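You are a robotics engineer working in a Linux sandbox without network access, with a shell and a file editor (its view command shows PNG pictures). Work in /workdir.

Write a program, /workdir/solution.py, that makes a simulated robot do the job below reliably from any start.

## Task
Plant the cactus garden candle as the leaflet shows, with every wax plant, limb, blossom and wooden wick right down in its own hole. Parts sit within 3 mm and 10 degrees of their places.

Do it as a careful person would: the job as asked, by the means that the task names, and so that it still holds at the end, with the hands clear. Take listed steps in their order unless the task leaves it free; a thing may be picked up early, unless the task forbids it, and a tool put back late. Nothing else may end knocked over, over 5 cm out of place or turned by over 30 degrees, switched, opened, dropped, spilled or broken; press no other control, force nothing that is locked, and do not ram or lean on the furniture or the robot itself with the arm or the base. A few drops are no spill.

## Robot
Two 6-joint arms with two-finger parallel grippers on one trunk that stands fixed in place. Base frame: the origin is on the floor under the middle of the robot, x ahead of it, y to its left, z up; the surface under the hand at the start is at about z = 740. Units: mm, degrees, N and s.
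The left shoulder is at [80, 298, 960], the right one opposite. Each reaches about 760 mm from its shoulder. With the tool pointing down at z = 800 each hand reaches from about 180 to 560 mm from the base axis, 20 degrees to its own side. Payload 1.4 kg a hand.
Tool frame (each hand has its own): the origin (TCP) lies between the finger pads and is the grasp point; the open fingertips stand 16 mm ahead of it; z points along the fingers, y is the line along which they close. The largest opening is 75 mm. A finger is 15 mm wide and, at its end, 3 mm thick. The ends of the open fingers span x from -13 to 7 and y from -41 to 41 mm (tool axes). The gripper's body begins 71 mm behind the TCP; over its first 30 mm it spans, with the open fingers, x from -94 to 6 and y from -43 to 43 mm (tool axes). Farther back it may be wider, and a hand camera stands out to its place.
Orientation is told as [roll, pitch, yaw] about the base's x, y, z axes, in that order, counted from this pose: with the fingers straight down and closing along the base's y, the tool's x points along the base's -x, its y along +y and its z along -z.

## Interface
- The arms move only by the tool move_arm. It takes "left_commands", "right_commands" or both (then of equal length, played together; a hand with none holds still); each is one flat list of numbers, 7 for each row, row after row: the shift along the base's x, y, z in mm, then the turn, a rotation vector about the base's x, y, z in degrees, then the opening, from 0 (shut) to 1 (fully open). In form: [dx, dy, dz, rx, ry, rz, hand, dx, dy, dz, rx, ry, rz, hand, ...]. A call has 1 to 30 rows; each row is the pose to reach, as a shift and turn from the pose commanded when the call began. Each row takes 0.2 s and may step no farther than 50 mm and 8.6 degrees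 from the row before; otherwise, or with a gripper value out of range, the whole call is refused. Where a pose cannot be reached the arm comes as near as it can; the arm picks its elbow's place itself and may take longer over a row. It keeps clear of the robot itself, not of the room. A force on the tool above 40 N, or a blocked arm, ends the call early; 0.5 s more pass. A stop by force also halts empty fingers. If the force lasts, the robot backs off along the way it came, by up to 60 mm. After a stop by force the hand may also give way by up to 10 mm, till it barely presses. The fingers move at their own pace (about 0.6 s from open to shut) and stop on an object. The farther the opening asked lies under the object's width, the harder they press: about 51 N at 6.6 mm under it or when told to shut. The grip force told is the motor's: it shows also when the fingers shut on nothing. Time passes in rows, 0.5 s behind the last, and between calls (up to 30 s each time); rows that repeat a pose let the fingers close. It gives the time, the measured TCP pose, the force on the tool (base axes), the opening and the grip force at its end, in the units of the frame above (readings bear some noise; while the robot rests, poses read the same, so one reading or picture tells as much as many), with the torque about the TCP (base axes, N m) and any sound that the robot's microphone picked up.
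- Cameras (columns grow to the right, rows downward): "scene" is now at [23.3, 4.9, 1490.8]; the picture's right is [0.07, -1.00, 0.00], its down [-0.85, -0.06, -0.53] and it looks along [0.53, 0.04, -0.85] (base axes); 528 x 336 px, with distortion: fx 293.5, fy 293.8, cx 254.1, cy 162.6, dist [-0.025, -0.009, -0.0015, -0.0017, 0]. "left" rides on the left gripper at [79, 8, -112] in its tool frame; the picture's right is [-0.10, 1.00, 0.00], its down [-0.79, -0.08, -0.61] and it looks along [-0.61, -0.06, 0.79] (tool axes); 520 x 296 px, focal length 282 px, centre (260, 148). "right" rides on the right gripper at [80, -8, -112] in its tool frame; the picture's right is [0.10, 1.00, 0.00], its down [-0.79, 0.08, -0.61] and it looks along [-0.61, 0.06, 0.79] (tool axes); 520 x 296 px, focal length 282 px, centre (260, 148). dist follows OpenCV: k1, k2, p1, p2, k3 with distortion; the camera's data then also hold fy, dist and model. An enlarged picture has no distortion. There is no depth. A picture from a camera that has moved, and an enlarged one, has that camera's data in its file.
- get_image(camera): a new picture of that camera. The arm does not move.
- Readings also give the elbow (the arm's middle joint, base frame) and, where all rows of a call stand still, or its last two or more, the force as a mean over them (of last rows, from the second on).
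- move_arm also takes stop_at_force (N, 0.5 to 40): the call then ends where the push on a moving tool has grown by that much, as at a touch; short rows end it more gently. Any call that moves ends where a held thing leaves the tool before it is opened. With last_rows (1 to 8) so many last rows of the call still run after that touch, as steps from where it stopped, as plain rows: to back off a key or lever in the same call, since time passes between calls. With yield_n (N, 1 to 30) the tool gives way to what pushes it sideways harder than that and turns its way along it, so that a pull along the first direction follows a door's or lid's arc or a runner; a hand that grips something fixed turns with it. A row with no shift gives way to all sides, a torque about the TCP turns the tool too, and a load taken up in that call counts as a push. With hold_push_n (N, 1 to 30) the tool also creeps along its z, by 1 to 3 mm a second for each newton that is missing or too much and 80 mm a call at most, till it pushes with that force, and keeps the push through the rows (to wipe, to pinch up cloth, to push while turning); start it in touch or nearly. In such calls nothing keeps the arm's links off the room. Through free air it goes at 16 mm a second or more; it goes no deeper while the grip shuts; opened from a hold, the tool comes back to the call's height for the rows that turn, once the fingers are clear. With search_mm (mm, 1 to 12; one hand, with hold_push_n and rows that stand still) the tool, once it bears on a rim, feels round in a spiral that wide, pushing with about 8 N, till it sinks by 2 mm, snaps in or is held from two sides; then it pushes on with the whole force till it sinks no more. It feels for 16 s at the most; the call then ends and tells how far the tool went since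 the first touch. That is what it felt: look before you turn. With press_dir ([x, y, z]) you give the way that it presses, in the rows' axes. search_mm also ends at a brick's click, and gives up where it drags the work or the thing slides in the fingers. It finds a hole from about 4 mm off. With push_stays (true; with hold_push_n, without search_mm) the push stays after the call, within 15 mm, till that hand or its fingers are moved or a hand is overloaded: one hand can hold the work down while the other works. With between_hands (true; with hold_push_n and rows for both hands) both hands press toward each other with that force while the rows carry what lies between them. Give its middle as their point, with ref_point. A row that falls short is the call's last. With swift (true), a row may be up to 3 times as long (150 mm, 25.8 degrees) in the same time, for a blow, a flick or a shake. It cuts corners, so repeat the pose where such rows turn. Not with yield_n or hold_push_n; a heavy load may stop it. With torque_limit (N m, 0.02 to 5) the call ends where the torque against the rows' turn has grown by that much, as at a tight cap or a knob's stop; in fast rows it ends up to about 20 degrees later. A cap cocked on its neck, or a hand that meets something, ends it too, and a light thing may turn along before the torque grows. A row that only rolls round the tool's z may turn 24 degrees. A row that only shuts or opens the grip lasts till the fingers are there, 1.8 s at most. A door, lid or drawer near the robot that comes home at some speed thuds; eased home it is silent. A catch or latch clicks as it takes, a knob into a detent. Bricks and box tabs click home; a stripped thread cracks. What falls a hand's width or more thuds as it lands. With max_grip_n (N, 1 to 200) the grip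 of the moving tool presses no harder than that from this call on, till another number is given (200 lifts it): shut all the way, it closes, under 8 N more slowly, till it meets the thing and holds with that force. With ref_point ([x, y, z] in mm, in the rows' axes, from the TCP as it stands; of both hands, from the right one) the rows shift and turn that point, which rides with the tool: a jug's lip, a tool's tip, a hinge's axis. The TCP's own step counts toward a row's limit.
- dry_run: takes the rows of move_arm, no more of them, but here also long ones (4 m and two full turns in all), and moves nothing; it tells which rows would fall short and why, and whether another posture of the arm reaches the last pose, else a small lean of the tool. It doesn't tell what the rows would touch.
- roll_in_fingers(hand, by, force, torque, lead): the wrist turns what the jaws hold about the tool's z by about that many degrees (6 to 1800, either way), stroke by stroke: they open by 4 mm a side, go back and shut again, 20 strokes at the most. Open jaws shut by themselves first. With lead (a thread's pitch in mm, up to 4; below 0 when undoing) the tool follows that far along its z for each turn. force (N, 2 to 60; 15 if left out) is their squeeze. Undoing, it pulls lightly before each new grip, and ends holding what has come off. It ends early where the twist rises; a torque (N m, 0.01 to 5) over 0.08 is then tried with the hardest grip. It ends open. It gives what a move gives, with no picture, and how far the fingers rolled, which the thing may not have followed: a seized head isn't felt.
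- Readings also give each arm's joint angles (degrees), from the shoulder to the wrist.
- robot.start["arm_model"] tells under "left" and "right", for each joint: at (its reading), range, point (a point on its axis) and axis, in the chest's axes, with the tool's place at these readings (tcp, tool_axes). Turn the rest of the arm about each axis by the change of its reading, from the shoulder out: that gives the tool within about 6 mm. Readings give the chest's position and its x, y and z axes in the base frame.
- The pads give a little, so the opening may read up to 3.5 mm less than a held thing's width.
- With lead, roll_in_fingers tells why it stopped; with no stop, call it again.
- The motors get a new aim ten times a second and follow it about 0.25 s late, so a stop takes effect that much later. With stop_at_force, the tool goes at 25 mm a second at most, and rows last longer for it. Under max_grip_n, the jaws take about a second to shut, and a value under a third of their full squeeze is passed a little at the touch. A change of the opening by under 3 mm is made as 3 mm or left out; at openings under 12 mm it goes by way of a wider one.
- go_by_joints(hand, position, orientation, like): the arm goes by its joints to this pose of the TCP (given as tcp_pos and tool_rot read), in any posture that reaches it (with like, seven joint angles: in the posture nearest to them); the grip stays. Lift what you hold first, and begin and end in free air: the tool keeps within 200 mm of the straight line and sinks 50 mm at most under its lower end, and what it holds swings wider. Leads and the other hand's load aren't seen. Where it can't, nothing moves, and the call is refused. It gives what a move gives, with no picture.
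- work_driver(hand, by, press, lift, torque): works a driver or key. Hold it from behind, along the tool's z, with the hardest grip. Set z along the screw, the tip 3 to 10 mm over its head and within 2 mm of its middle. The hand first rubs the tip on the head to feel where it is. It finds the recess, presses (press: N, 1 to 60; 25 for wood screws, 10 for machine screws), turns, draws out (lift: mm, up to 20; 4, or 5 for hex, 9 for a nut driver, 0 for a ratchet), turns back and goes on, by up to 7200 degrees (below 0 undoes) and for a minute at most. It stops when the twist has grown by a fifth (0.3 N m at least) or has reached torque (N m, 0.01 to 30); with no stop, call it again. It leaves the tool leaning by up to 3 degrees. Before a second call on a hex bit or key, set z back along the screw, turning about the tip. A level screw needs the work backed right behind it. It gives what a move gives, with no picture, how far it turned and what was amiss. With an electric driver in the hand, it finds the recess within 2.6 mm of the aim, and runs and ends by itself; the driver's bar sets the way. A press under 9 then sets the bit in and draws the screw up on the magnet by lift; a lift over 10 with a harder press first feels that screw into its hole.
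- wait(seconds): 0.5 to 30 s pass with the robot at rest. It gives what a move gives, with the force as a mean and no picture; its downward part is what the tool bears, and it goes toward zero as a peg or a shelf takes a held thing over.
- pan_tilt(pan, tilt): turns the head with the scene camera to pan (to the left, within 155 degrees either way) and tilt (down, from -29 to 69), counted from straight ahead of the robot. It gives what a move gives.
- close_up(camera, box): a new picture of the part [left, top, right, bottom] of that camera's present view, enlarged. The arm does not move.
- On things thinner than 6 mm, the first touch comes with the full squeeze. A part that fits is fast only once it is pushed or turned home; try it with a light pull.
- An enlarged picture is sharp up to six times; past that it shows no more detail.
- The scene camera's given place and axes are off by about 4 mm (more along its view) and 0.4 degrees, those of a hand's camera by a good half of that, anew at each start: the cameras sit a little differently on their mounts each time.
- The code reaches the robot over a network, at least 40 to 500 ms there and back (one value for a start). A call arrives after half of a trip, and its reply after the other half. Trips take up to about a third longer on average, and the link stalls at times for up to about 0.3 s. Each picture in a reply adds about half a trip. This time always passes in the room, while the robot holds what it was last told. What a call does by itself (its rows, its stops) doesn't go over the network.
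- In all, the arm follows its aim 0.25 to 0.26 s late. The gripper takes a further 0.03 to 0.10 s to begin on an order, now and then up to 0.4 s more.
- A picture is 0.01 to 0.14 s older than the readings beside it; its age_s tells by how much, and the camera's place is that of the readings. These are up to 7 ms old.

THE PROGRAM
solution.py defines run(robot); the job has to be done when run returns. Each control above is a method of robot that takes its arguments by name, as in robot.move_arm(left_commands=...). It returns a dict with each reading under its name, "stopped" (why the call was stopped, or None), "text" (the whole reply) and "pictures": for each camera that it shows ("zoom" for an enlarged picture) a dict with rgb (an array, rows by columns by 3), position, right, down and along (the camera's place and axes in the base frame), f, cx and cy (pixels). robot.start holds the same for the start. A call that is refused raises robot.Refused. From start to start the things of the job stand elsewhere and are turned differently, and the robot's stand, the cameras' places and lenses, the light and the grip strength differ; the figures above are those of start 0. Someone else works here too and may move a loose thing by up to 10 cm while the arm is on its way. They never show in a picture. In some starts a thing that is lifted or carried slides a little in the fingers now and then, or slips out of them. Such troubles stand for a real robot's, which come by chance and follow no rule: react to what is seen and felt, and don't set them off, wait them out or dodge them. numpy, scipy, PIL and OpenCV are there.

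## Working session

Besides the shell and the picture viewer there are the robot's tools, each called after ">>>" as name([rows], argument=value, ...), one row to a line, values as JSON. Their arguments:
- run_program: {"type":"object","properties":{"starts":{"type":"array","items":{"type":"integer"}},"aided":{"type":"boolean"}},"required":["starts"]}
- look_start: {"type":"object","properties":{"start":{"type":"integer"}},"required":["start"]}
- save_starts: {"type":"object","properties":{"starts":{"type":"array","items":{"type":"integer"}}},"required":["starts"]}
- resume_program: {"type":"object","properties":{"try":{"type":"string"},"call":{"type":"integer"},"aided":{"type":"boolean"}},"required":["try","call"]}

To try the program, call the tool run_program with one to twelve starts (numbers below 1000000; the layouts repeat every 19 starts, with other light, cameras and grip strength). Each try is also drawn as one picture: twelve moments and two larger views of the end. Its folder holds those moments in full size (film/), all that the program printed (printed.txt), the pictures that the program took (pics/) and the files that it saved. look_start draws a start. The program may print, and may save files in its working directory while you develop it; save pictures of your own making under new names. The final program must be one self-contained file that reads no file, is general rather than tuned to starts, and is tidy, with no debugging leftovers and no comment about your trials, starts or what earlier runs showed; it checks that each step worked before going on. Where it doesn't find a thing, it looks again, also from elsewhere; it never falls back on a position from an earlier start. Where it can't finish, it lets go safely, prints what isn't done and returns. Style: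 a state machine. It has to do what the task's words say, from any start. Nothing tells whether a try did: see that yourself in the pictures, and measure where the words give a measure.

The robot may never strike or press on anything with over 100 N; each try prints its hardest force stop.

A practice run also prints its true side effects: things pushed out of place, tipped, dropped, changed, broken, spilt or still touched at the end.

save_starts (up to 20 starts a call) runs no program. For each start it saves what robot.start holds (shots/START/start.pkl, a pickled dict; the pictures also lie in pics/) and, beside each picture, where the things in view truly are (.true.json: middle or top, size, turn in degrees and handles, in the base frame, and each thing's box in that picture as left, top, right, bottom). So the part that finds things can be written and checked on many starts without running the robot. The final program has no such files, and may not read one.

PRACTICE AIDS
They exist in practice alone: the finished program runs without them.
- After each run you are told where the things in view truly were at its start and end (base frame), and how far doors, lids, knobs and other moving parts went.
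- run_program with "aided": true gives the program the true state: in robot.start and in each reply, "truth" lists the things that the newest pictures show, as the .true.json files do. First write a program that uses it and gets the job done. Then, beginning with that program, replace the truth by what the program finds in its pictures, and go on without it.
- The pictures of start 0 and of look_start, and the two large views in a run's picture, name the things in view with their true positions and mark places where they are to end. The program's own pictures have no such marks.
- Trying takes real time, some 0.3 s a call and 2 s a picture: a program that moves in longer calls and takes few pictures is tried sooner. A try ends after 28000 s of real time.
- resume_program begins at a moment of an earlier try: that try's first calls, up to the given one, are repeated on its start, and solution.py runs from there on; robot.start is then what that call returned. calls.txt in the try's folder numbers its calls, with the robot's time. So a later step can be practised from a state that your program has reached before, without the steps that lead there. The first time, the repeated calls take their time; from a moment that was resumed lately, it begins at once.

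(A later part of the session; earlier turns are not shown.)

```bash
cd /workdir; cat src/00_head.py src/20_board.py src/60_room.py
```

```text
"""Plants the cactus garden candle as its leaflet shows.

The holes of the trough and of the stands serve as marks by which the cameras and the soft arms are calibrated.
Each part is found by fitting its shape to the pictures of several cameras. It is taken, passed to the other hand
or put into a stand on the way if need be, lined up over its hole by sight, pressed home, and then looked at again.
The class Job at the end is the state machine.
"""
import re
from contextlib import suppress
from dataclasses import dataclass
from functools import cache, cached_property

import cv2
import numpy as np
from scipy import ndimage
from scipy.sparse.csgraph import dijkstra
from scipy.spatial import ConvexHull, cKDTree
from scipy.spatial.distance import cdist
from scipy.spatial.transform import Rotation




# --------------------------------------------------------------- the board
# Places are told in the board's frame: x and y from the middle of the trough,
# x toward the leaflet, and z from the floor.
TABLE, BOARD, STAND_TOP, WAX, RIM = 740.0, 749.0, 763.0, 783.0, 785.0
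CHAMFER = 0.8
ROUND, WIDE_SLOT, SHORT_SLOT, THIN_SLOT = (5.6, 5.6), (5.0, 12.0), (4.0, 8.0), (2.6, 12.6)
TROUGH_HOLES = {
    "large barrel": (26, 98, ROUND), "trunk": (30, 5, WIDE_SLOT), "large pad": (30, -94, WIDE_SLOT),
    "left wick": (2, 55, THIN_SLOT), "right wick": (2, -48, THIN_SLOT),
    "purple rosette": (-34, 112, ROUND), "green rosette": (-34, 68, ROUND), "small barrel": (-32, 20, ROUND),
    "red rosette": (-34, -28, ROUND), "blue rosette": (-34, -71, ROUND), "white rosette": (-34, -114, ROUND)}
STANDS = np.array([(x, side * y, STAND_TOP) for x in (40, -55, -150) for y in (200, 275, 350) for side in (1, -1)])
SLOTTED_STANDS = {(40, 275): (WIDE_SLOT, 0), (40, -200): (WIDE_SLOT, 0), (-55, 200): (SHORT_SLOT, -90),
                  (-55, 275): (SHORT_SLOT, -90), (-150, -275): (THIN_SLOT, -90), (-150, -350): (THIN_SLOT, -90)}
ROUND_STANDS = np.array([stand for stand in STANDS if tuple(stand[:2]) not in SLOTTED_STANDS])
MARKS = np.vstack([[(x, y, WAX) for x, y, _ in TROUGH_HOLES.values()], ROUND_STANDS])
MARK_SIZES = np.array([size for _, _, size in TROUGH_HOLES.values()] + [ROUND] * len(ROUND_STANDS))
HOLES = ([((x, y, WAX), size, -90) for x, y, size in TROUGH_HOLES.values()]
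         + [(stand, *SLOTTED_STANDS.get(tuple(stand[:2]), (ROUND, 0))) for stand in STANDS])


# ----------------------------------------------------------------- the room
KIT = [("large barrel", "green"), ("trunk", "green"), ("large pad", "lime"), ("small barrel", "teal"),
       ("wick", "brown"), ("wick", "brown"), ("leafy rosette", "purple"), ("plump rosette", "green"),
       ("rose", "red"), ("plump rosette", "blue"), ("pale rosette", "white"), ("blossom", "pink"),
       ("blossom", "yellow"), ("blossom", "orange"), ("arm", "green"), ("arm", "green"),
       ("small pad", "lime"), ("small pad", "lime")]
PARKING = {name: np.array([25.0 * side, -45, 120, 70, 0, 0]) for name, side in SIDE.items()}
PEDESTAL = [block((-300, 158), (-480, 480), (0, 895)), block((-300, 80), (-90, 90), (0, 1600))]
LOOSE_HEIGHT = block((-280, 260), (-WALLS, WALLS), (TABLE, 850))
TABLE_TILES = [(x, y) for x in (-150, 110) for y in (465, 155, -155, -465)]


class Part:
    def __init__(self, kind, colour):
        self.kind, self.colour = kind, colour
        self.pose, self.merit, self.views, self.doubtful = None, 0.0, [], False

    def __str__(self):
        return f"{self.colour} {self.kind}"

    def body(self):
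        return [(solid, self.pose) for solid in SOLIDS[self.kind]]

    def points(self):
        return apply(self.pose, PART_CLOUDS[self.kind].points)

    def middle(self):
        return apply(self.pose, MIDDLES[self.kind])


class Room:
    """The robot, the parts, and the ways to see where they are."""

    def __init__(self, robot):
        self.link = Link(robot)
        self.head = Head(self.link)
        self.hands = left, right = [Hand(self.link, name) for name in SIDE]
        left.other, right.other = right, left
        self.parts = [Part(*entry) for entry in KIT]
        self.leaflet, self.sockets, self.wary, self.terrains = [], [], True, {}

    def lying(self):
        """The parts that have a known place and are in no hand."""
        return [part for part in self.parts if part.pose is not None and all(hand.part is not part for hand in self.hands)]

    def robot(self):
        return [piece for hand in self.hands for piece in hand.body()]

    def terrain(self, without=None):
        """All that is in the way. While the robot is wary, parts may stand anywhere."""
        parts = [part for part in self.lying() if part is not without]
        body = self.leaflet + [(solid, self.link.base) for solid in PEDESTAL] + [(LOOSE_HEIGHT, np.eye(4))] * self.wary
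        key = (len(body), *(part.pose.tobytes() for part in parts))
        if key not in self.terrains:
            heights = raise_ground(GROUND, [piece for part in parts for piece in part.body()])
            self.terrains = dict(list(self.terrains.items())[-1:]) | {key: Terrain(heights, body)}
        return self.terrains[key]

    def go(self, hand, q):
        """Moves an arm clear of all else; the other arm makes way if it has to."""
        for makes_way in (not hand.aloof(q[None])[0], True):
            if makes_way and not hand.other.part:
                hand.other.reach(PARKING[hand.other.name], self.terrain())
            if hand.reach(q, self.terrain()):
                return
        raise Trouble(f"the {hand.name} arm has no clear way")

    def park(self):
        for hand in sorted(self.hands, key=lambda hand: -hand.tool()[2, 3]):
            self.go(hand, PARKING[hand.name])
            hand.grip(FULL_OPENING)

    def find_board(self):
        """Finds the board and the leaflet with the scene camera."""
        for pan, tilt, zoom in ((0, 52, 2.6), (0, 52, 2.0), (4, 48, 2.3), (-4, 56, 3.0)):
            self.link.base = np.eye(4)
            self.head.turn(pan, tilt)
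            view = self.head.look(np.array([560, -20, WAX]), zoom)
            spots = view.ground(dark_spots(view.rgb, 11)[:, :2], WAX)
            count, board = lay_holes(MARKS[:len(TROUGH_HOLES)], ((5, 10), (0, 2), (6, 9)), spots, 0.05)
            if count < 7:
                continue
            self.link.base = inverse(board)
            views = [self.head.look(np.array([-50, y, STAND_TOP]), 4, learn=True) for y in (0, -260, 260)]
            self.head.wide.cast = colour_cast(views)
            leaflet = find_leaflet(self.head.look(np.array([200, 0, 860]), 2.2))
            if leaflet is not None:
                self.leaflet = [(solid, leaflet) for solid in LEAFLET]
                return
        raise Trouble("the trough and its leaflet are not in sight")

    def calibrate(self, hand):
        """Shows the holes to a hand's camera from postures that differ as much as can be."""
        side, terrain = SIDE[hand.name], self.terrain()
        q, cameras = map(np.concatenate, zip(*(hand.lookouts(np.array([-30, side * y, WAX]), (230, 300))
                                               for y in (0, 120, 240))))
        marks = hand.marks_in_view(cameras)
        good = np.flatnonzero((marks > 6) & (hand.frames(q)[-1][:, 2, 3] > 885))
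        good = good[hand.room(q[good], terrain, least=5) == TIERS]
        q, cameras, marks = q[good], cameras[good], marks[good]
        steepest = (marks - 25 * cameras[:, 2, 2] - np.abs(q[:, 4:]).sum(1) / 10).argmax()
        chosen, fingers = [steepest], []
        for _ in range(9):
            chosen.append((cdist(q * [2, 1, 1, 1, 1, 0.6], q[chosen] * [2, 1, 1, 1, 1, 0.6]).min(1) + marks).argmax())
        while chosen:
            if not hand.reach(q[chosen.pop(0)], terrain):
                continue
            chosen.sort(key=lambda k: np.abs(q[k] - hand.aim).max())
            hand.look()
            if len(fingers) < 4:
                fingers.append(hand.zoom(hand.tool()[:3, 3], 32))
                if len(fingers) == 4:
                    hand.find_fingers(fingers)
        if len(hand.calibration.sightings) < 6:
            raise Trouble(f"the {hand.name} camera does not find the holes")
        hand.cast = colour_cast([sighting[1] for sighting in hand.calibration.sightings])

    def visible(self, points, eye, body, without=None):
        return 1 - hidden(points, eye, self.terrain(without).heights, body + self.leaflet).mean()

    def face(self, hand, points, eyes, slope, part):
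        """Brings a free hand's camera to where it sees the points well, and otherwise than other eyes do."""
        X = points.mean(0)
        q, cameras = hand.lookouts(X, (210, 270, 350, 470))
        q, cameras = np.vstack([hand.aim, q]), np.concatenate([[hand.cameras(hand.aim)], cameras])
        ways, distances = unit(cameras[:, :3, 3] - X), np.linalg.norm(cameras[:, :3, 3] - X, axis=1)
        slopes = np.degrees(np.arcsin(ways[:, 2])).clip(1)
        worth = (0.25 * np.minimum(hand.marks_in_view(cameras), 4) - (np.log(slopes / slope) / 0.33) ** 2
                 - distances / 170 - np.linalg.norm((q - hand.aim) * LEVERS, axis=1) / 700)
        for eye in eyes:
            worth -= 4 * (ways @ unit(eye - X)) ** 4
        worth[0] += 0.7 if in_sight(cameras[0], X, 0.72) and distances[0] > 190 else -100
        other, found = hand.other.body() + (part.body()[1:] if part else []), []
        for batch in np.array_split(np.argsort(-worth)[:1500], 15):
            for k in batch[(hand.room(q[batch], self.terrain(), least=5) >= 3) & hand.aloof(q[batch])][:25]:
                own = gripper(hand.name, cameras[k] @ inverse(hand.mount), hand.opening)[:6]
                found.append((worth[k] - 7 * (1 - self.visible(points, cameras[k, :3, 3], own + other, part)), k))
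            if found and max(found)[0] > worth[batch].min(initial=np.inf):
                break
        for _, k in sorted(found, reverse=True)[:4]:
            if hand.reach(q[k], self.terrain()):
                break

    def observe(self, points, part=None, movers=(), slope=42, focus=None, before=()):
        """Enlarged views of some points from the cameras that see them.

        The movers first find new sides from which they see the points, or at least a focus among them.
        """
        points = points[::1 + len(points) // 40]
        X = points.mean(0)
        radius = np.linalg.norm(points - X, axis=1).max() + 16
        eyes = [hand.cameras(hand.aim)[:3, 3] for hand in self.hands if hand not in movers] + [view.eye for view in before]
        for hand in sorted(movers, key=lambda hand: -SIDE[hand.name] * X[1]):
            self.face(hand, points if focus is None else focus, eyes, slope, part)
            eyes.append(hand.cameras(hand.aim)[:3, 3])
        views = []
        for hand in movers if before else self.hands:
            if hand.wide is None and in_sight(hand.cameras(hand.aim), X, 0.95):
                hand.look()
            if (hand.wide and hand.wide.shows(X, 10)
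                    and self.visible(points, hand.wide.eye, hand.in_view() + hand.other.body(), part) > 0.25):
                views.append(hand.zoom(X, radius))
        if all(view.hand for view in before) and self.visible(points, self.head.wide.eye, self.robot(), part) > 0.4:
            views.append(self.head.look(X, 6))
        for view in views:
            view.robot = self.robot()
        return views

    def sight(self, view, part, X):
        """What a view tells of a part near X, apart from the robot and the other things."""
        colour, peg = part.colour, None
        inside, outside = segment(view, colour, view.scale(X), 0.4 if colour == "orange" else 0.15)
        dark = view.rgb.max(2) < min(0.5 * np.percentile(view.rgb.max(2), 97), 110)
        robot = silhouette(view, view.robot, 2) | silhouette(view, view.robot, 9) & dark
        leaflet = silhouette(view, self.leaflet, 3)
        others = [other for other in self.parts if other is not part and other.pose is not None]

        def covers(test, grow):
            return silhouette(view, [piece for other in others if test(other) for piece in other.body()], grow)

        def behind(other):
            return np.linalg.norm(other.middle() - view.eye) > np.linalg.norm(X - view.eye) + 8

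        like, ahead = covers(lambda other: alike(colour, other.colour), 1.8), covers(lambda other: other.colour == "white", 1.8)
        if self.leaflet and (apply(inverse(self.leaflet[0][1]), np.array([X, view.eye]))[:, 2] * [-1, 1] > 0).all():
            ahead |= leaflet
        if part.kind in BALLS:
            endways = part.pose is not None and abs(unit(view.eye - X) @ part.pose[:3, 2]) > 0.75
            inside = bridged(inside & ~like, (12 if endways else 2) * view.scale(X)) | inside
        sole = find_sole(view, X, part.pose) if colour == "white" else None
        if sole is not None:
            inside |= silhouette(view, [(SOLE, sole), (SOLIDS[part.kind][0], sole)])
            peg = view.project(apply(sole, PEG_MIDDLE))
        plain, outside = inside & ~like, outside & ~inside
        if colour == "white":
            plain &= ~robot
        elif part.pose is not None:
            off, twins = off_colour(view.chroma, colour) - view.nearest, covers(lambda other: other.colour == colour, 1.8)
            plain |= morph(inside & (off <= 0), cv2.MORPH_OPEN, 0.7 * view.scale(X)) & ~twins
            foreign = morph(off > np.where(like, 0.07, 0.3), cv2.MORPH_CLOSE, 0.7 * view.scale(X)) & (view.rgb.max(2) > 28)
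            foreign &= ~silhouette(view, part.body()[:1], 3.5)
            outside |= foreign & covers(behind, 1) & ~covers(lambda other: not behind(other), 2) & ~twins & ~plain
        return Sight(view, plain & ~ahead, outside & ~robot & ~ahead, leaflet | morph(like, cv2.MORPH_DILATE, 2), peg)

    def refit(self, part, views, shift, turn, reach=5, about=None, pegs=False, loose=True, least=0.04):
        """Fits a part near its known pose, and mends the places of the views and their hands by what the fit shows.

        A loose part may lie three times as far off as `shift` and `turn` tell, if the views clearly show that.
        It tells whether the evidence for the fit outweighs that against it by `least`.
        """
        sights = [self.sight(view, part, part.middle()) for view in views]
        faint = [part.colour == "white" and abs(unit(view.eye - part.middle()) @ part.pose[:3, 2]) < 0.4
                 and view.hand and view.hand.part is not part for view in views]
        for k, view in enumerate(views):
            if faint[k] and not all(faint):
                sights[k] = Sight(view, *np.zeros((2, *view.size[::-1]), bool))
            if sights[k].peg is None and (pegs or part.colour == "white"):
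                sights[k].peg = find_peg(view, part.kind, part.pose)
        if part.colour == "white" and all(sight.peg is None for sight in sights):
            turn = turn / 2
        fit = fit_part(part.kind, sights, part.pose, shift, turn, reach, about)
        if loose:
            far = fit_part(part.kind, sights, part.pose, 3 * shift, 3 * turn, reach, about)
            fit = far if far.merit > max(fit.merit + 0.04, 0.2) else fit
        if fit.agree < least + 2.5 * fit.clash + 0.5 * fit.spill:
            return False
        for view, miss, slack in zip(views, fit.shifts, fit.slacks):
            view.mend(miss, slack)
        part.pose = fit.pose
        for hand in self.hands:
            if hand.part is part:
                hand.hold = inverse(hand.tool()) @ fit.pose
        return True

    def turn_to_suit(self, part, views, about):
        """Gives a part that may have turned far about a frame's axes the pose that suits the views best."""
        sights = [self.sight(view, part, part.middle()) for view in views]
        turns = np.concatenate([axis_turn(1, np.arange(-105, 106, 35))] + [axis_turn(k, np.array([-35, 35])) for k in (0, 2)])
        fits = [fit_part(part.kind, sights, start, 3, 12, 8, about) for start in about @ frame(turns) @ inverse(about) @ part.pose]
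        part.pose = fits[np.argmax([fit.merit - 0.03 * np.linalg.norm(rotvec(R)) for fit, R in zip(fits, turns)])].pose

    def sits(self, part, seat):
        """Whether a part is seen to sit in a seat. If not, its place is in doubt."""
        for movers in ([], self.hands):
            part.pose = seat
            views = self.observe(part.points(), part, movers, 30)
            seen = self.refit(part, views, np.array([0.4, 0.4, 2]), 2, 4, frame(p=seat[:3, 3]), loose=False)
            part.pose, part.doubtful = seat, not (seen and same_place(part.kind, part.pose, seat, 2.5, 8))
            if not part.doubtful:
                break
        return not part.doubtful

    def missing(self, colour=None):
        return [part for part in self.parts if part.pose is None and colour in (None, part.colour)]

    def tiles(self, places, zoom):
        views, robot = [self.head.look(np.array([x, y, STAND_TOP]), zoom) for x, y in places], self.robot()
        for view in views:
            view.robot = robot
        return views

    def sweep(self, slope):
        """Wide views of the whole table from the hands' cameras."""
        views = []
        for y in (420, 220, 20, -20, -220, -420):
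            hand = self.hands[y < 0]
            for x in (-160, 110):
                self.face(hand, np.array([x, y, WAX + 5]) + 30 * CROSS * [1, 1, 0], [], slope, None)
                hand.look()
                hand.wide.robot = self.robot()
                views.append(hand.wide)
            if y in (20, -420):
                self.go(hand, PARKING[hand.name])
        return views

    def patches(self, view, colour):
        """Areas, places and radii of the patches of a colour on the table that no known thing accounts for."""
        scale = view.scale(view.ground(view.size / 2, STAND_TOP))
        known = [piece for part in self.parts if part.pose is not None for piece in part.body()]
        mask = segment(view, colour, scale, 0)[0] & ~silhouette(view, self.leaflet + view.robot + known, 3)
        if colour == "white":
            mask = bridged(mask & ~silhouette(view, [(solid, np.eye(4)) for solid in TROUGH_SIDES], 3), 9 * scale)
        mask = morph(mask, cv2.MORPH_OPEN, (7 if colour == "white" else 1.5) * scale)
        _, _, stats, centres = cv2.connectedComponentsWithStats(mask.astype(np.uint8))
        high, low = (view.ground(centres[1:], z + 12) for z in (WAX, BOARD))
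        X = np.where(ground_at(high)[:, None] >= WAX, high, low)
        sizes = stats[1:] / view.scale(X)[:, None]
        areas, radii = sizes[:, 4] / view.scale(X), sizes[:, 2:4].max(1) / 2
        good = (areas > 30) & (radii < 110) & (np.abs(X[:, :2] - [-10, 0]) < [265, WALLS - 10]).all(1)
        return list(zip(areas[good], X[good], radii[good].clip(18)))

    def search(self, part, views, X, radius):
        """The best fit of a part within a radius of X, or None."""
        sights, near = [self.sight(view, part, X) for view in views], turned((-radius, radius), (radius, radius))
        blobs = [sight.inside & silhouette(sight.view, [(near, frame(p=X))]) & ~silhouette(sight.view, self.leaflet, 3)
                 for sight in sights]
        areas = np.array([blob.sum() / view.scale(X) ** 2 for blob, view in zip(blobs, views)])
        starts = [pose for k in np.argsort(-areas)[:2] if areas[k] > 0.02 * SIZES[part.kind] ** 2
                  for pose in guesses(part.kind, sights[k], blobs[k], X[2] - 30, 3 if SYMMETRY[part.kind] > 1 else 6)]
        seats = np.array([*SEATS[part.kind], *(seat for name, seat in self.sockets if name == str(part))])
        return search_part(part.kind, sights, starts, seats) if starts else None

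    def identify(self, colour, X, radius, least=0.42):
        """Looks closely at a patch of colour and takes it for the missing part that suits it best, if one does."""
        views, parts = [], {str(part): part for part in self.missing() if alike(part.colour, colour)}.values()
        for slope in (42, 65):
            views += self.observe(X + radius * CROSS * [1, 1, 0.4], None, self.hands, slope, before=views)
            fits = [(part, self.search(part, views, X, radius + 6)) for part in parts] if views else []
            fits = [(part, fit) for part, fit in fits if fit and fit.merit > (least if part.colour == colour else 0.7)]
            part, fit = max(fits, key=lambda entry: (entry[1].merit - 0.15) * SIZES[entry[0].kind], default=(None, None))
            if len(views) > 1 and (fit.merit > 0.7 if fit else len(views) > 2):
                break
        if fit:
            part.pose, part.merit, part.doubtful = fit.pose, fit.merit, False
            part.views = views if fit.merit < 0.75 else []
        return bool(fit)

    def pursue(self, colour, views, least):
        """Follows up the patches of a colour in some views until no part of that colour is missing."""
        vain = []
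        while self.missing(colour) and len(vain) < 4:
            leads = [patch for view in views for patch in self.patches(view, colour)]
            leads = [lead[1:] for lead in sorted(leads, key=lambda lead: -lead[0])]
            if colour == "brown":
                leads = [(apply(seat, 10 * UP), 20) for seat in SEATS["wick"][2:] if self.vacant(seat[:3, 3])] + leads
            leads = [(X, radius) for X, radius in leads if all(np.linalg.norm(X - seen) > 20 for seen in vain)]
            if not leads:
                return
            if not self.identify(colour, *leads[0], least):
                vain.append(leads[0][0])

    def survey(self):
        """Finds the parts whose places are not known: with the scene camera first, then with the hands' cameras."""
        for part in [part for part in self.lying() if part.doubtful]:
            X, part.pose, self.wary = part.middle(), None, True
            self.identify(part.colour, X, SIZES[part.kind] / 2)
        sought = self.missing()
        for slope, least in ((None, 0.42), (75, 0.35), (45, 0.22)):
            if self.missing():
                self.park()
                self.wary = True
                views = self.sweep(slope) if slope else self.tiles(TABLE_TILES, 3.6)
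                for colour in ("green", "teal", "lime", "purple", "red", "blue", "pink", "yellow", "orange", "white", "brown"):
                    self.pursue(colour, views, least)
        self.wary = False
        for part in sorted(sought, key=lambda part: -part.merit):
            if part.pose is not None and part.views:
                fit = self.search(part, part.views, part.middle(), SIZES[part.kind] / 2)
                if fit and fit.merit > part.merit:
                    part.pose, part.merit = fit.pose, fit.merit
            part.views = []
        self.link.free = np.array([self.vacant(mark) for mark in MARKS])

    def vacant(self, hole):
        return all(np.linalg.norm(part.pose[:3, 3] - hole) > 6 for part in self.lying())

    def fits(self, part, seat):
        """Whether a part can be lowered into a seat without meeting another."""
        points = PART_CLOUDS[part.kind].points
        X = apply(shifted(seat, 3 * UP), points[points[:, 2] >= 0])
        return self.terrain(part).room(X[None], np.array(0))[0] > 0

    def follow_board(self, views):
        """Takes in that the board has been pushed, if the scene camera shows the holes of the stands elsewhere."""
        spots = np.vstack([view.ground(dark_spots(view.rgb, 11)[:, :2], STAND_TOP - CHAMFER) for view in views])
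        misses, pairs = cdist(spots, ROUND_STANDS), np.argwhere(ROUND_STANDS[:, 1, None] > ROUND_STANDS[:, 1] + 300)
        count, board = lay_holes(ROUND_STANDS, pairs, spots[misses.min(1) < 33], 0.006)
        pushed = np.linalg.norm(apply(board, ROUND_STANDS) - ROUND_STANDS, axis=1).max()
        if count < 4.5 + (misses < 3).any(0).sum() / 2 or pushed < 4:
            return False
        back = inverse(board)
        self.link.base, self.terrains = back @ self.link.base, {}
        self.leaflet = [(solid, back @ pose) for solid, pose in self.leaflet]
        for calibration in (camera.calibration for camera in (self.head, *self.hands)):
            calibration.sightings = [(reading, view, apply(back, X), seen) for reading, view, X, seen in calibration.sightings]
        for part in self.lying():
            part.doubtful |= ground_at(part.middle()) < WAX
        return True

    def audit(self):
        """Doubts the places of the parts that the scene camera does not show there."""
        views = self.tiles([(-60, y) for y in (340, 0, -340)], 2.8)
        for view in [] if self.follow_board(views) else views:
            for part in self.lying():
                if part.colour not in ("white", "brown") and view.shows(part.middle(), 25):
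                    core = morph(silhouette(view, part.body()), cv2.MORPH_ERODE, 2)
                    sight = self.sight(view, part, part.middle())
                    if (core & sight.outside).sum() > 0.45 * core.sum() and not hidden(part.middle()[None], view.eye)[0]:
                        part.doubtful = True
```

```bash
cd /workdir; cat src/28_terrain.py src/30_view.py
```

```text
# ------------------------------------------------------ heights and spacing
GRID_CORNER, GRID_SHAPE = np.array([-330, -660]), (660, 1320)
WALLS = 628.0
MARGINS = 1.5 ** np.arange(10)
TIERS = 4
TROUGH_SIDES = ([block((s * 53, s * 57.5), (-135, 135), (BOARD, RIM)) for s in (1, -1)]
                + [block((-57.5, 57.5), (s * 130.5, s * 135), (BOARD, RIM)) for s in (1, -1)])
FIXTURES = ([block((-222.5, 102.5), (-405, 405), (TABLE, BOARD)), block((-57.5, 57.5), (-135, 135), (BOARD, WAX))]
            + [block((x - 13, x + 13), (y - 13, y + 13), (BOARD, STAND_TOP)) for x, y, _ in STANDS] + TROUGH_SIDES)


def cells(X):
    i, j = (np.clip((X[..., k] - GRID_CORNER[k]).astype(np.int32), 0, GRID_SHAPE[k] - 1) for k in (0, 1))
    return i * GRID_SHAPE[1] + j


def raise_ground(heights, body):
    """A copy of a map of millimetres over the table, with the top of a body added."""
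    heights = heights.copy()
    for solid, pose in body:
        corners = apply(pose, solid.corners)[:, :2] - GRID_CORNER
        low, high = (np.clip(v, 0, GRID_SHAPE).astype(int) for v in (corners.min(0) - 1, corners.max(0) + 2))
        window = np.s_[low[0]:high[0], low[1]:high[1]]
        planes = solid.planes @ inverse(pose)
        upward = planes[:, 2] >= 0
        xy = np.moveaxis(np.mgrid[window], 0, -1) + GRID_CORNER + 0.5
        z = (0.2 - xy @ planes[:, :2].T - planes[:, 3]) / (planes[:, 2] + np.where(upward, 1e-4, -1e-4))
        top, bottom = z[..., upward].min(-1), z[..., ~upward].max(-1)
        heights[window] = np.maximum(heights[window], np.clip(np.where(top >= bottom, top - TABLE, 0), 0, 255).round())
    return heights


GROUND = raise_ground(np.zeros(GRID_SHAPE, np.uint8), [(solid, np.eye(4)) for solid in FIXTURES])


def ground_at(X, heights=GROUND):
    return TABLE + heights.ravel()[cells(X)]


def gaps(X, solid, pose):
    """About how far the points lie outside a solid."""
    planes = (solid.planes @ inverse(pose)).astype(np.float32)
    return (planes[:, :3] @ X.reshape(-1, 3).T.astype(np.float32) + planes[:, 3:]).max(0).reshape(X.shape[:-1])


def hidden(X, eye, heights=GROUND, body=()):
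    """Which points the ground or a body hides from an eye."""
    ray = np.asarray(eye) - X
    way = X[..., None, :] + unit(ray)[..., None, :] * np.arange(2, 110, 3.0)[:, None]
    found = (way[..., 2] < ground_at(way, heights) - 0.5).any(-1)
    for solid, pose in body:
        planes = solid.planes @ inverse(pose)
        slope = ray @ planes[:, :3].T + 1e-9
        share = -(X @ planes[:, :3].T + planes[:, 3]) / slope
        found |= np.where(slope < 0, share, 0).max(-1).clip(0) < np.where(slope > 0, share, 1).min(-1).clip(None, 1)
    return found


class Cloud:
    """Points on the skin of some solids, each with the number of the margin that it needs at the least."""

    def __init__(self, solids, spacing, margin):
        shares = np.array([(a, b, 12 - a - b) for a in range(13) for b in range(13 - a)]) / 12
        X = np.vstack([solid.corners for solid in solids] + [(shares @ solid.faces).reshape(-1, 3) for solid in solids])
        tree, covered, kept = cKDTree(X), np.zeros(len(X), bool), []
        for k, radius in enumerate(spacing(X) + np.zeros(len(X))):
            if not covered[k]:
                kept.append(k)
                covered[tree.query_ball_point(X[k], radius)] = True
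        self.points = X[kept]
        self.needs = np.rint(np.log(margin(self.points) + np.zeros(len(kept))) / np.log(MARGINS[1])).astype(int).clip(0, 6)


def from_tips(X):
    return np.hypot(np.maximum(np.abs(X[:, 0]) - 6, 0), 16 - X[:, 2])


def gripper_cloud(solids):
    return Cloud(solids, lambda X: 2.9 + 0.15 * from_tips(X), lambda X: 0.8 + 0.04 * from_tips(X))


FINGER_CLOUDS = {side: gripper_cloud(solids) for side, solids in FINGERS.items()}
HOUSING_CLOUDS = {hand: gripper_cloud(solids) for hand, solids in HOUSING.items()}
LINK_CLOUDS = [Cloud([solid], lambda X: 45, lambda X: 8) for solid in LINKS]
PART_CLOUDS = {kind: Cloud(solids, lambda X: 5, lambda X: 1.5) for kind, solids in SOLIDS.items()}


def gripper_points(hand, opening):
    """Points of the gripper in the tool's frame for one or more openings, and the margins that they need."""
    clouds = FINGER_CLOUDS | {0: HOUSING_CLOUDS[hand]}
    points = [cloud.points + np.multiply.outer(opening, [[0, side / 2, 0]]) for side, cloud in clouds.items()]
    return np.concatenate(points, axis=-2), np.concatenate([cloud.needs for cloud in clouds.values()])


def room_from(X, needs, body):
    """For each set of points, how many tiers of margin it keeps from a body: 0 is too near."""
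    least, margins = np.full(len(X), np.inf), np.broadcast_to(MARGINS[needs], X.shape[:2])
    middle = X[:, ::8].mean(1)
    reach = np.linalg.norm(X[:1] - middle[:1, None], axis=-1).max(initial=0) + 60
    for solid, pose in body:
        near = (least >= 1) & (gaps(middle, solid, pose) < reach)
        if near.any():
            least[near] = np.minimum(least[near], (gaps(X[near], solid, pose) / margins[near]).min(1))
    return np.searchsorted(MARGINS[:TIERS], least, side="right")


def room_from_gripper(X, needs, hand, openings):
    """Tiers of margin for sets of points in a tool's frame, each with its own opening of that gripper."""
    folded = X.copy()
    folded[..., 1] = np.abs(X[..., 1]) - openings[:, None] / 2
    return np.minimum(room_from(folded, needs, [(solid, np.eye(4)) for solid in FINGERS[1]]),
                      room_from(X, needs, [(solid, np.eye(4)) for solid in HOUSING[hand]]))


class Terrain:
    """What a hand has to keep clear of: a map of heights, the walls, and one more body."""

    def __init__(self, heights, body):
        self.heights, self.body, self.levels = heights, body, []
        grown, done = heights, 0
        for margin in MARGINS:
            more = int(round(margin)) - done
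            offsets = np.arange(-more, more + 1)
            grown, done = cv2.dilate(grown, (np.hypot(offsets, offsets[:, None]) < more + 0.5).astype(np.uint8)), done + more
            self.levels.append(grown.ravel())
        self.levels = np.concatenate(self.levels)

    def room(self, X, needs):
        """For each set of points, how many tiers of margin it keeps: 0 is too near."""
        needs = np.broadcast_to(needs, X.shape[:2])
        tiers, index = np.zeros(len(X), int), cells(X) + needs.astype(np.int32) * self.heights.size
        alive = np.flatnonzero((np.abs(X[..., 1]) < WALLS).all(1))
        for tier in range(TIERS):
            floor = self.levels[index[alive] + tier * self.heights.size] + (TABLE + MARGINS[needs[alive] + tier])
            alive = alive[(X[alive, :, 2] >= floor).all(1)]
            tiers[alive] += 1
        clear = tiers > 0
        tiers[clear] = np.minimum(tiers[clear], room_from(X[clear], needs[clear], self.body))
        return tiers


# ----------------------------------------------------------------- pictures
# Each colour runs from its chroma in plain light to that in light thrown back by wood and wax.
COLOURS = {"blue": (-0.35 + 0.32j, -0.17 + 0.1j), "purple": (0.38 + 0.62j, 0.6 + 0.45j),
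           "pink": (0.72 + 0.4j, 0.95 + 0.3j), "red": (1.0 + 0.03j, 1.4 - 0.1j), "brown": (0.55 - 0.46j, 0.75 - 0.62j),
           "orange": (0.62 - 1.0j, 0.95 - 1.3j), "yellow": (0.16 - 1.1j, 0.4 - 1.7j),
           "lime": (-0.13 - 0.82j, 0.03 - 1.15j), "green": (-0.72 - 0.58j, -0.3 - 0.75j),
           "teal": (-0.72 - 0.05j, -0.45 - 0.25j), "plain": (0j, 0.33 - 0.47j)}
BOARD_CHROMA = 0.08 - 0.11j


def off_colour(chroma, colour):
    a, b = COLOURS[colour]
    along = (chroma - a) / (b - a)
    return abs(b - a) * np.abs(along - np.clip(along.real, 0, 1))


def alike(a, b):
    """Whether two colours may be taken for each other."""
    return a == b or {a, b} in ({"green", "lime"}, {"green", "teal"}, {"lime", "yellow"}, {"pink", "red"},
                                {"pink", "purple"}, {"orange", "brown"}, {"teal", "blue"})


def colour_cast(views):
    """The cast of a camera, from how it shows the board where that is neither glaring nor covered by the dark gripper."""
    X, chroma = np.array([(x, y, BOARD) for x in range(-200, -30, 5) for y in range(-390, 400, 5)]), []
    for view in views:
        pixels, light = tuple(view.project(X[view.shows(X, 2)]).astype(int).T[::-1]), view.rgb.max(2)
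        plain = (light > 0.5 * np.percentile(light, 90)) & (light < 250)
        chroma += list(view.chroma[pixels][plain[pixels]] + view.cast - BOARD_CHROMA)
    return complex(np.median(np.real(chroma)), np.median(np.imag(chroma))) if len(chroma) > 50 else 0j


def given_pose(picture):
    u, _, vt = np.linalg.svd(np.array([picture["right"], picture["down"], picture["along"]]).T)
    return frame(u @ vt, picture["position"])


class View:
    """A picture with the place of its camera."""

    def __init__(self, picture, pose, cast=0j):
        self.rgb, self.f, self.cast = np.asarray(picture["rgb"]), picture["f"], cast
        self.centre = np.array([picture["cx"], picture["cy"]], float)
        self.size = np.array(self.rgb.shape[1::-1])
        self.given, self.pose, self.slack = given_pose(picture), pose, 1.0
        self.hand, self.robot = None, []

    @cached_property
    def chroma(self):
        """Colour apart from brightness: red over green as the real part, blue over green as the imaginary one."""
        logs = np.log(cv2.GaussianBlur(self.rgb.astype(np.float32), (0, 0), 0.8) + 4)
        return (logs[..., 0] - logs[..., 1] + 1j * (logs[..., 2] - logs[..., 1]) - self.cast).astype(np.complex64)

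    @cached_property
    def nearest(self):
        """How far each pixel's chroma lies from the nearest colour of a part."""
        return np.min([off_colour(self.chroma, colour) for colour in COLOURS if colour != "plain"], axis=0)

    @cached_property
    def plain(self):
        return off_colour(self.chroma, "plain")

    @property
    def eye(self):
        return self.pose[:3, 3]

    def project(self, X, pose=None):
        Y = apply(inverse(self.pose if pose is None else pose), X)
        return self.centre + self.f * Y[..., :2] / np.maximum(Y[..., 2:], 1)

    def rays(self, uv):
        d = (np.asarray(uv, float) - self.centre) / self.f
        return unit(np.concatenate([d, np.ones_like(d[..., :1])], -1)) @ self.pose[:3, :3].T

    def ground(self, uv, z):
        d = self.rays(uv)
        return self.eye + d * (z - self.eye[2]) / d[..., 2:]

    def scale(self, X):
        """Pixels to the millimetre at these places."""
        return self.f / np.maximum((X - self.eye) @ self.pose[:3, 2], 1)

    def mend(self, miss, slack):
        """Takes in that things appear some millimetres from where they were expected in the picture."""
        way = -self.pose[:3, :2] @ miss
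        self.pose, self.slack = shifted(self.pose, way), max(slack, 0.3)
        if self.hand and self.hand.wide and apart(self.hand.wide.given, self.given)[0] < 1:
            self.hand.mend(way, self.slack)
        self.robot = [(solid, shifted(pose, way)) for solid, pose in self.robot]

    def shows(self, X, border=0):
        uv = self.project(X)
        return ((uv > border) & (uv < self.size - border)).all(-1) & (self.scale(X) < self.f / 30)


def dark_spots(rgb, size):
    """Column, row and area of the dark spots up to that size on even ground."""
    grey = cv2.GaussianBlur(rgb[..., :2].mean(2).astype(np.float32), (0, 0), 0.6)
    ground = cv2.morphologyEx(grey, cv2.MORPH_CLOSE, np.ones((size, size)))
    dark = 1 - grey / (ground + 1)
    labels, _ = ndimage.label((dark > 0.22) & (ground > 50))
    spots = []
    for label, (rows, cols) in enumerate(ndimage.find_objects(labels), 1):
        window = np.s_[max(rows.start - 3, 0):rows.stop + 3, max(cols.start - 3, 0):cols.stop + 3]
        spot = (labels[window] == label).astype(np.uint8)
        extent = (rows.stop - rows.start, cols.stop - cols.start)
        if spot.shape != (extent[0] + 6, extent[1] + 6) or max(extent) > 2.5 * size or spot.sum() < 4:
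            continue
        near = cv2.dilate(spot, np.ones((3, 3))) > 0
        ring = grey[window][(cv2.dilate(spot, np.ones((5, 5))) > 0) & ~near]
        peak = dark[window][near].max()
        if peak > 0.3 and ring.min() > 0.72 * np.median(ring):
            weight = np.clip(dark[window] / peak - 0.3, 0, 0.4) * near / 0.4
            row, col = ndimage.center_of_mass(weight)
            spots.append((cols.start - 2.5 + col, rows.start - 2.5 + row, weight.sum()))
    return np.array(spots).reshape(-1, 3)


def dark_mouths(view, holes, sizes):
    """Middles and areas in pixels of the dark parts of chamfered holes, and the sine of the view's slope."""
    sight = unit(holes - view.eye)
    sine = np.maximum(-sight[:, 2], 0.05)
    away = unit(sight * [1, 1, 0])
    hidden = CHAMFER * np.maximum(np.sqrt(1 - sine ** 2) / sine - 1, 0)
    share = np.maximum(1 - hidden * (np.abs(away[:, :2]) / sizes).max(1), 0.01)
    area = sizes.prod(1) * np.where(sizes[:, 0] == sizes[:, 1], np.pi / 4, 1) * share * sine
    slant = sight @ view.pose[:3, 2]
    return holes + away * hidden[:, None] / 2 - [0, 0, CHAMFER], area * view.scale(holes) ** 2 / np.maximum(slant, 0.3), sine


def lay_holes(holes, pairs, points, stretch):
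    """Lays a pattern of holes on some points, by some pairs of its holes; gives how many lie well, and its frame."""
    spots, holes = points @ [1, 1j, 0], holes @ [1, 1j, 0]
    tree, best = cKDTree(points[:, :2]), (0, np.eye(4))
    for a, b in pairs:
        factors = (spots[:, None] - spots) / (holes[a] - holes[b])
        for i, j in np.argwhere(np.abs(np.abs(factors) - 1) < stretch):
            laid = (np.append(holes, 0) - holes[a]) * factors[i, j] + spots[i]
            misses = tree.query(np.c_[laid.real, laid.imag][:-1])[0]
            score = np.maximum(1 - (misses / 4) ** 2, 0).sum()
            if score > best[0]:
                best = score, frame(axis_turn(2, np.angle(factors[i, j], deg=True)), [laid[-1].real, laid[-1].imag, 0])
    return best


class Calibration:
    """Learns a camera's errors from the holes of the trough and the stands.

    model(reading, x) gives the camera's frames for rows x of errors. These have
    a lasting part of about `spread`, and a part of about `play` that differs
    from picture to picture.
    """

    def __init__(self, model, spread, play):
        self.model, self.spread, self.play = model, np.array(spread, float), np.array(play, float)
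        self.errors, self.doubt = np.zeros(len(spread)), np.diag(self.spread ** 2)
        self.sightings = []

    def linearise(self, reading, view, X):
        steps = np.vstack([np.zeros(len(self.errors)), 0.01 * np.eye(len(self.errors))])
        uv = view.project(X, self.model(reading, self.errors + steps))
        return uv[0], np.moveaxis(uv[1:] - uv[0], 0, -1) / 0.01

    def match(self, reading, view, free):
        """Pairs the free holes with dark spots, by the largest set of pairs that agree."""
        X, areas, sine = dark_mouths(view, MARKS, MARK_SIZES)
        seen = free & view.shows(X, -25) & (sine > 0.22) & (areas > 3)
        if not seen.any():
            return X[:0], X[:0, :2]
        X, areas = X[seen], areas[seen]
        spots = dark_spots(view.rgb, int(np.clip(9 * view.scale(X).max(), 11, 61)) | 1)
        uv, J = self.linearise(reading, view, X)
        fits = (spots[:, 2] > 0.5 * areas[:, None]) & (spots[:, 2] < 1.5 * areas[:, None] + 12)
        noise = (0.4 + 0.5 * np.sqrt(self.doubt[0, 0])) ** 2 * np.eye(2)

        def misfits(x, doubt):
            S = np.linalg.inv(J @ doubt @ J.transpose(0, 2, 1) + noise)
            miss = spots[:, :2] - (uv + J @ x)[:, None]
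            return miss, S, np.where(fits, np.einsum("nmi,nij,nmj->nm", miss, S, miss), np.inf)

        def grow(i, j):
            x, doubt, pairs, cost = 0 * self.errors, self.doubt + np.diag(self.play ** 2), {}, 0
            while True:
                miss, S, misfit = misfits(x, doubt)
                if pairs:
                    misfit[list(pairs)] = misfit[:, list(pairs.values())] = np.inf
                    i, j = np.unravel_index(misfit.argmin(), misfit.shape)
                if misfit[i, j] > 14:
                    return len(pairs) - cost / 20, pairs
                gain = doubt @ J[i].T @ S[i]
                x, doubt, cost = x + gain @ miss[i, j], doubt - gain @ J[i] @ doubt, cost + misfit[i, j]
                pairs[i] = j

        first = misfits(0 * self.errors, self.doubt + np.diag(self.play ** 2))[2]
        seeds = sorted(map(tuple, np.argwhere(first < 14)), key=lambda pair: first[pair])
        best, tried = (0, {}), set()
        for seed in seeds[:40]:
            if seed not in tried:
                grown = grow(*seed)
                tried |= set(grown[1].items())
                best = max(best, grown, key=lambda found: found[0])
        return X[list(best[1])], spots[list(best[1].values()), :2]

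    def weigh(self, reading, view, X, seen):
        """Slopes and misses of one picture, and the weights that allow for its play."""
        uv, J = self.linearise(reading, view, X)
        J, miss = J.reshape(-1, len(self.errors)), (seen - uv).ravel()
        noise = np.repeat(0.15 ** 2 + (0.08 * view.scale(X)) ** 2, 2)
        play = J * self.play ** 2 @ J.T
        left = noise * np.linalg.solve(play + J @ self.doubt @ J.T + np.diag(noise), miss)
        return J, miss, np.linalg.inv(play + np.diag(noise + left ** 2))

    def learn(self, reading, view, free):
        """Takes in a picture; gives the errors at that picture and the number of holes found."""
        X, seen = self.match(reading, view, free)
        if len(X) < (2 if len(self.sightings) > 4 else 7):
            return self.errors, 0
        if len(X) > 3:
            self.sightings = self.sightings[:12] + self.sightings[12:][-24:] + [(reading, view, X, seen)]
            for _ in range(4 if len(self.sightings) < 8 else 1):
                H, g = np.diag(self.spread ** -2.0), -self.errors / self.spread ** 2
                for J, miss, W in [self.weigh(*sighting) for sighting in self.sightings]:
                    H, g = H + J.T @ W @ J, g + J.T @ W @ miss
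                self.doubt = np.linalg.inv(H)
                self.errors = self.errors + self.doubt @ g
        J, miss, W = self.weigh(reading, view, X, seen)
        return self.errors + self.play ** 2 * (J.T @ W @ miss), len(X)
```

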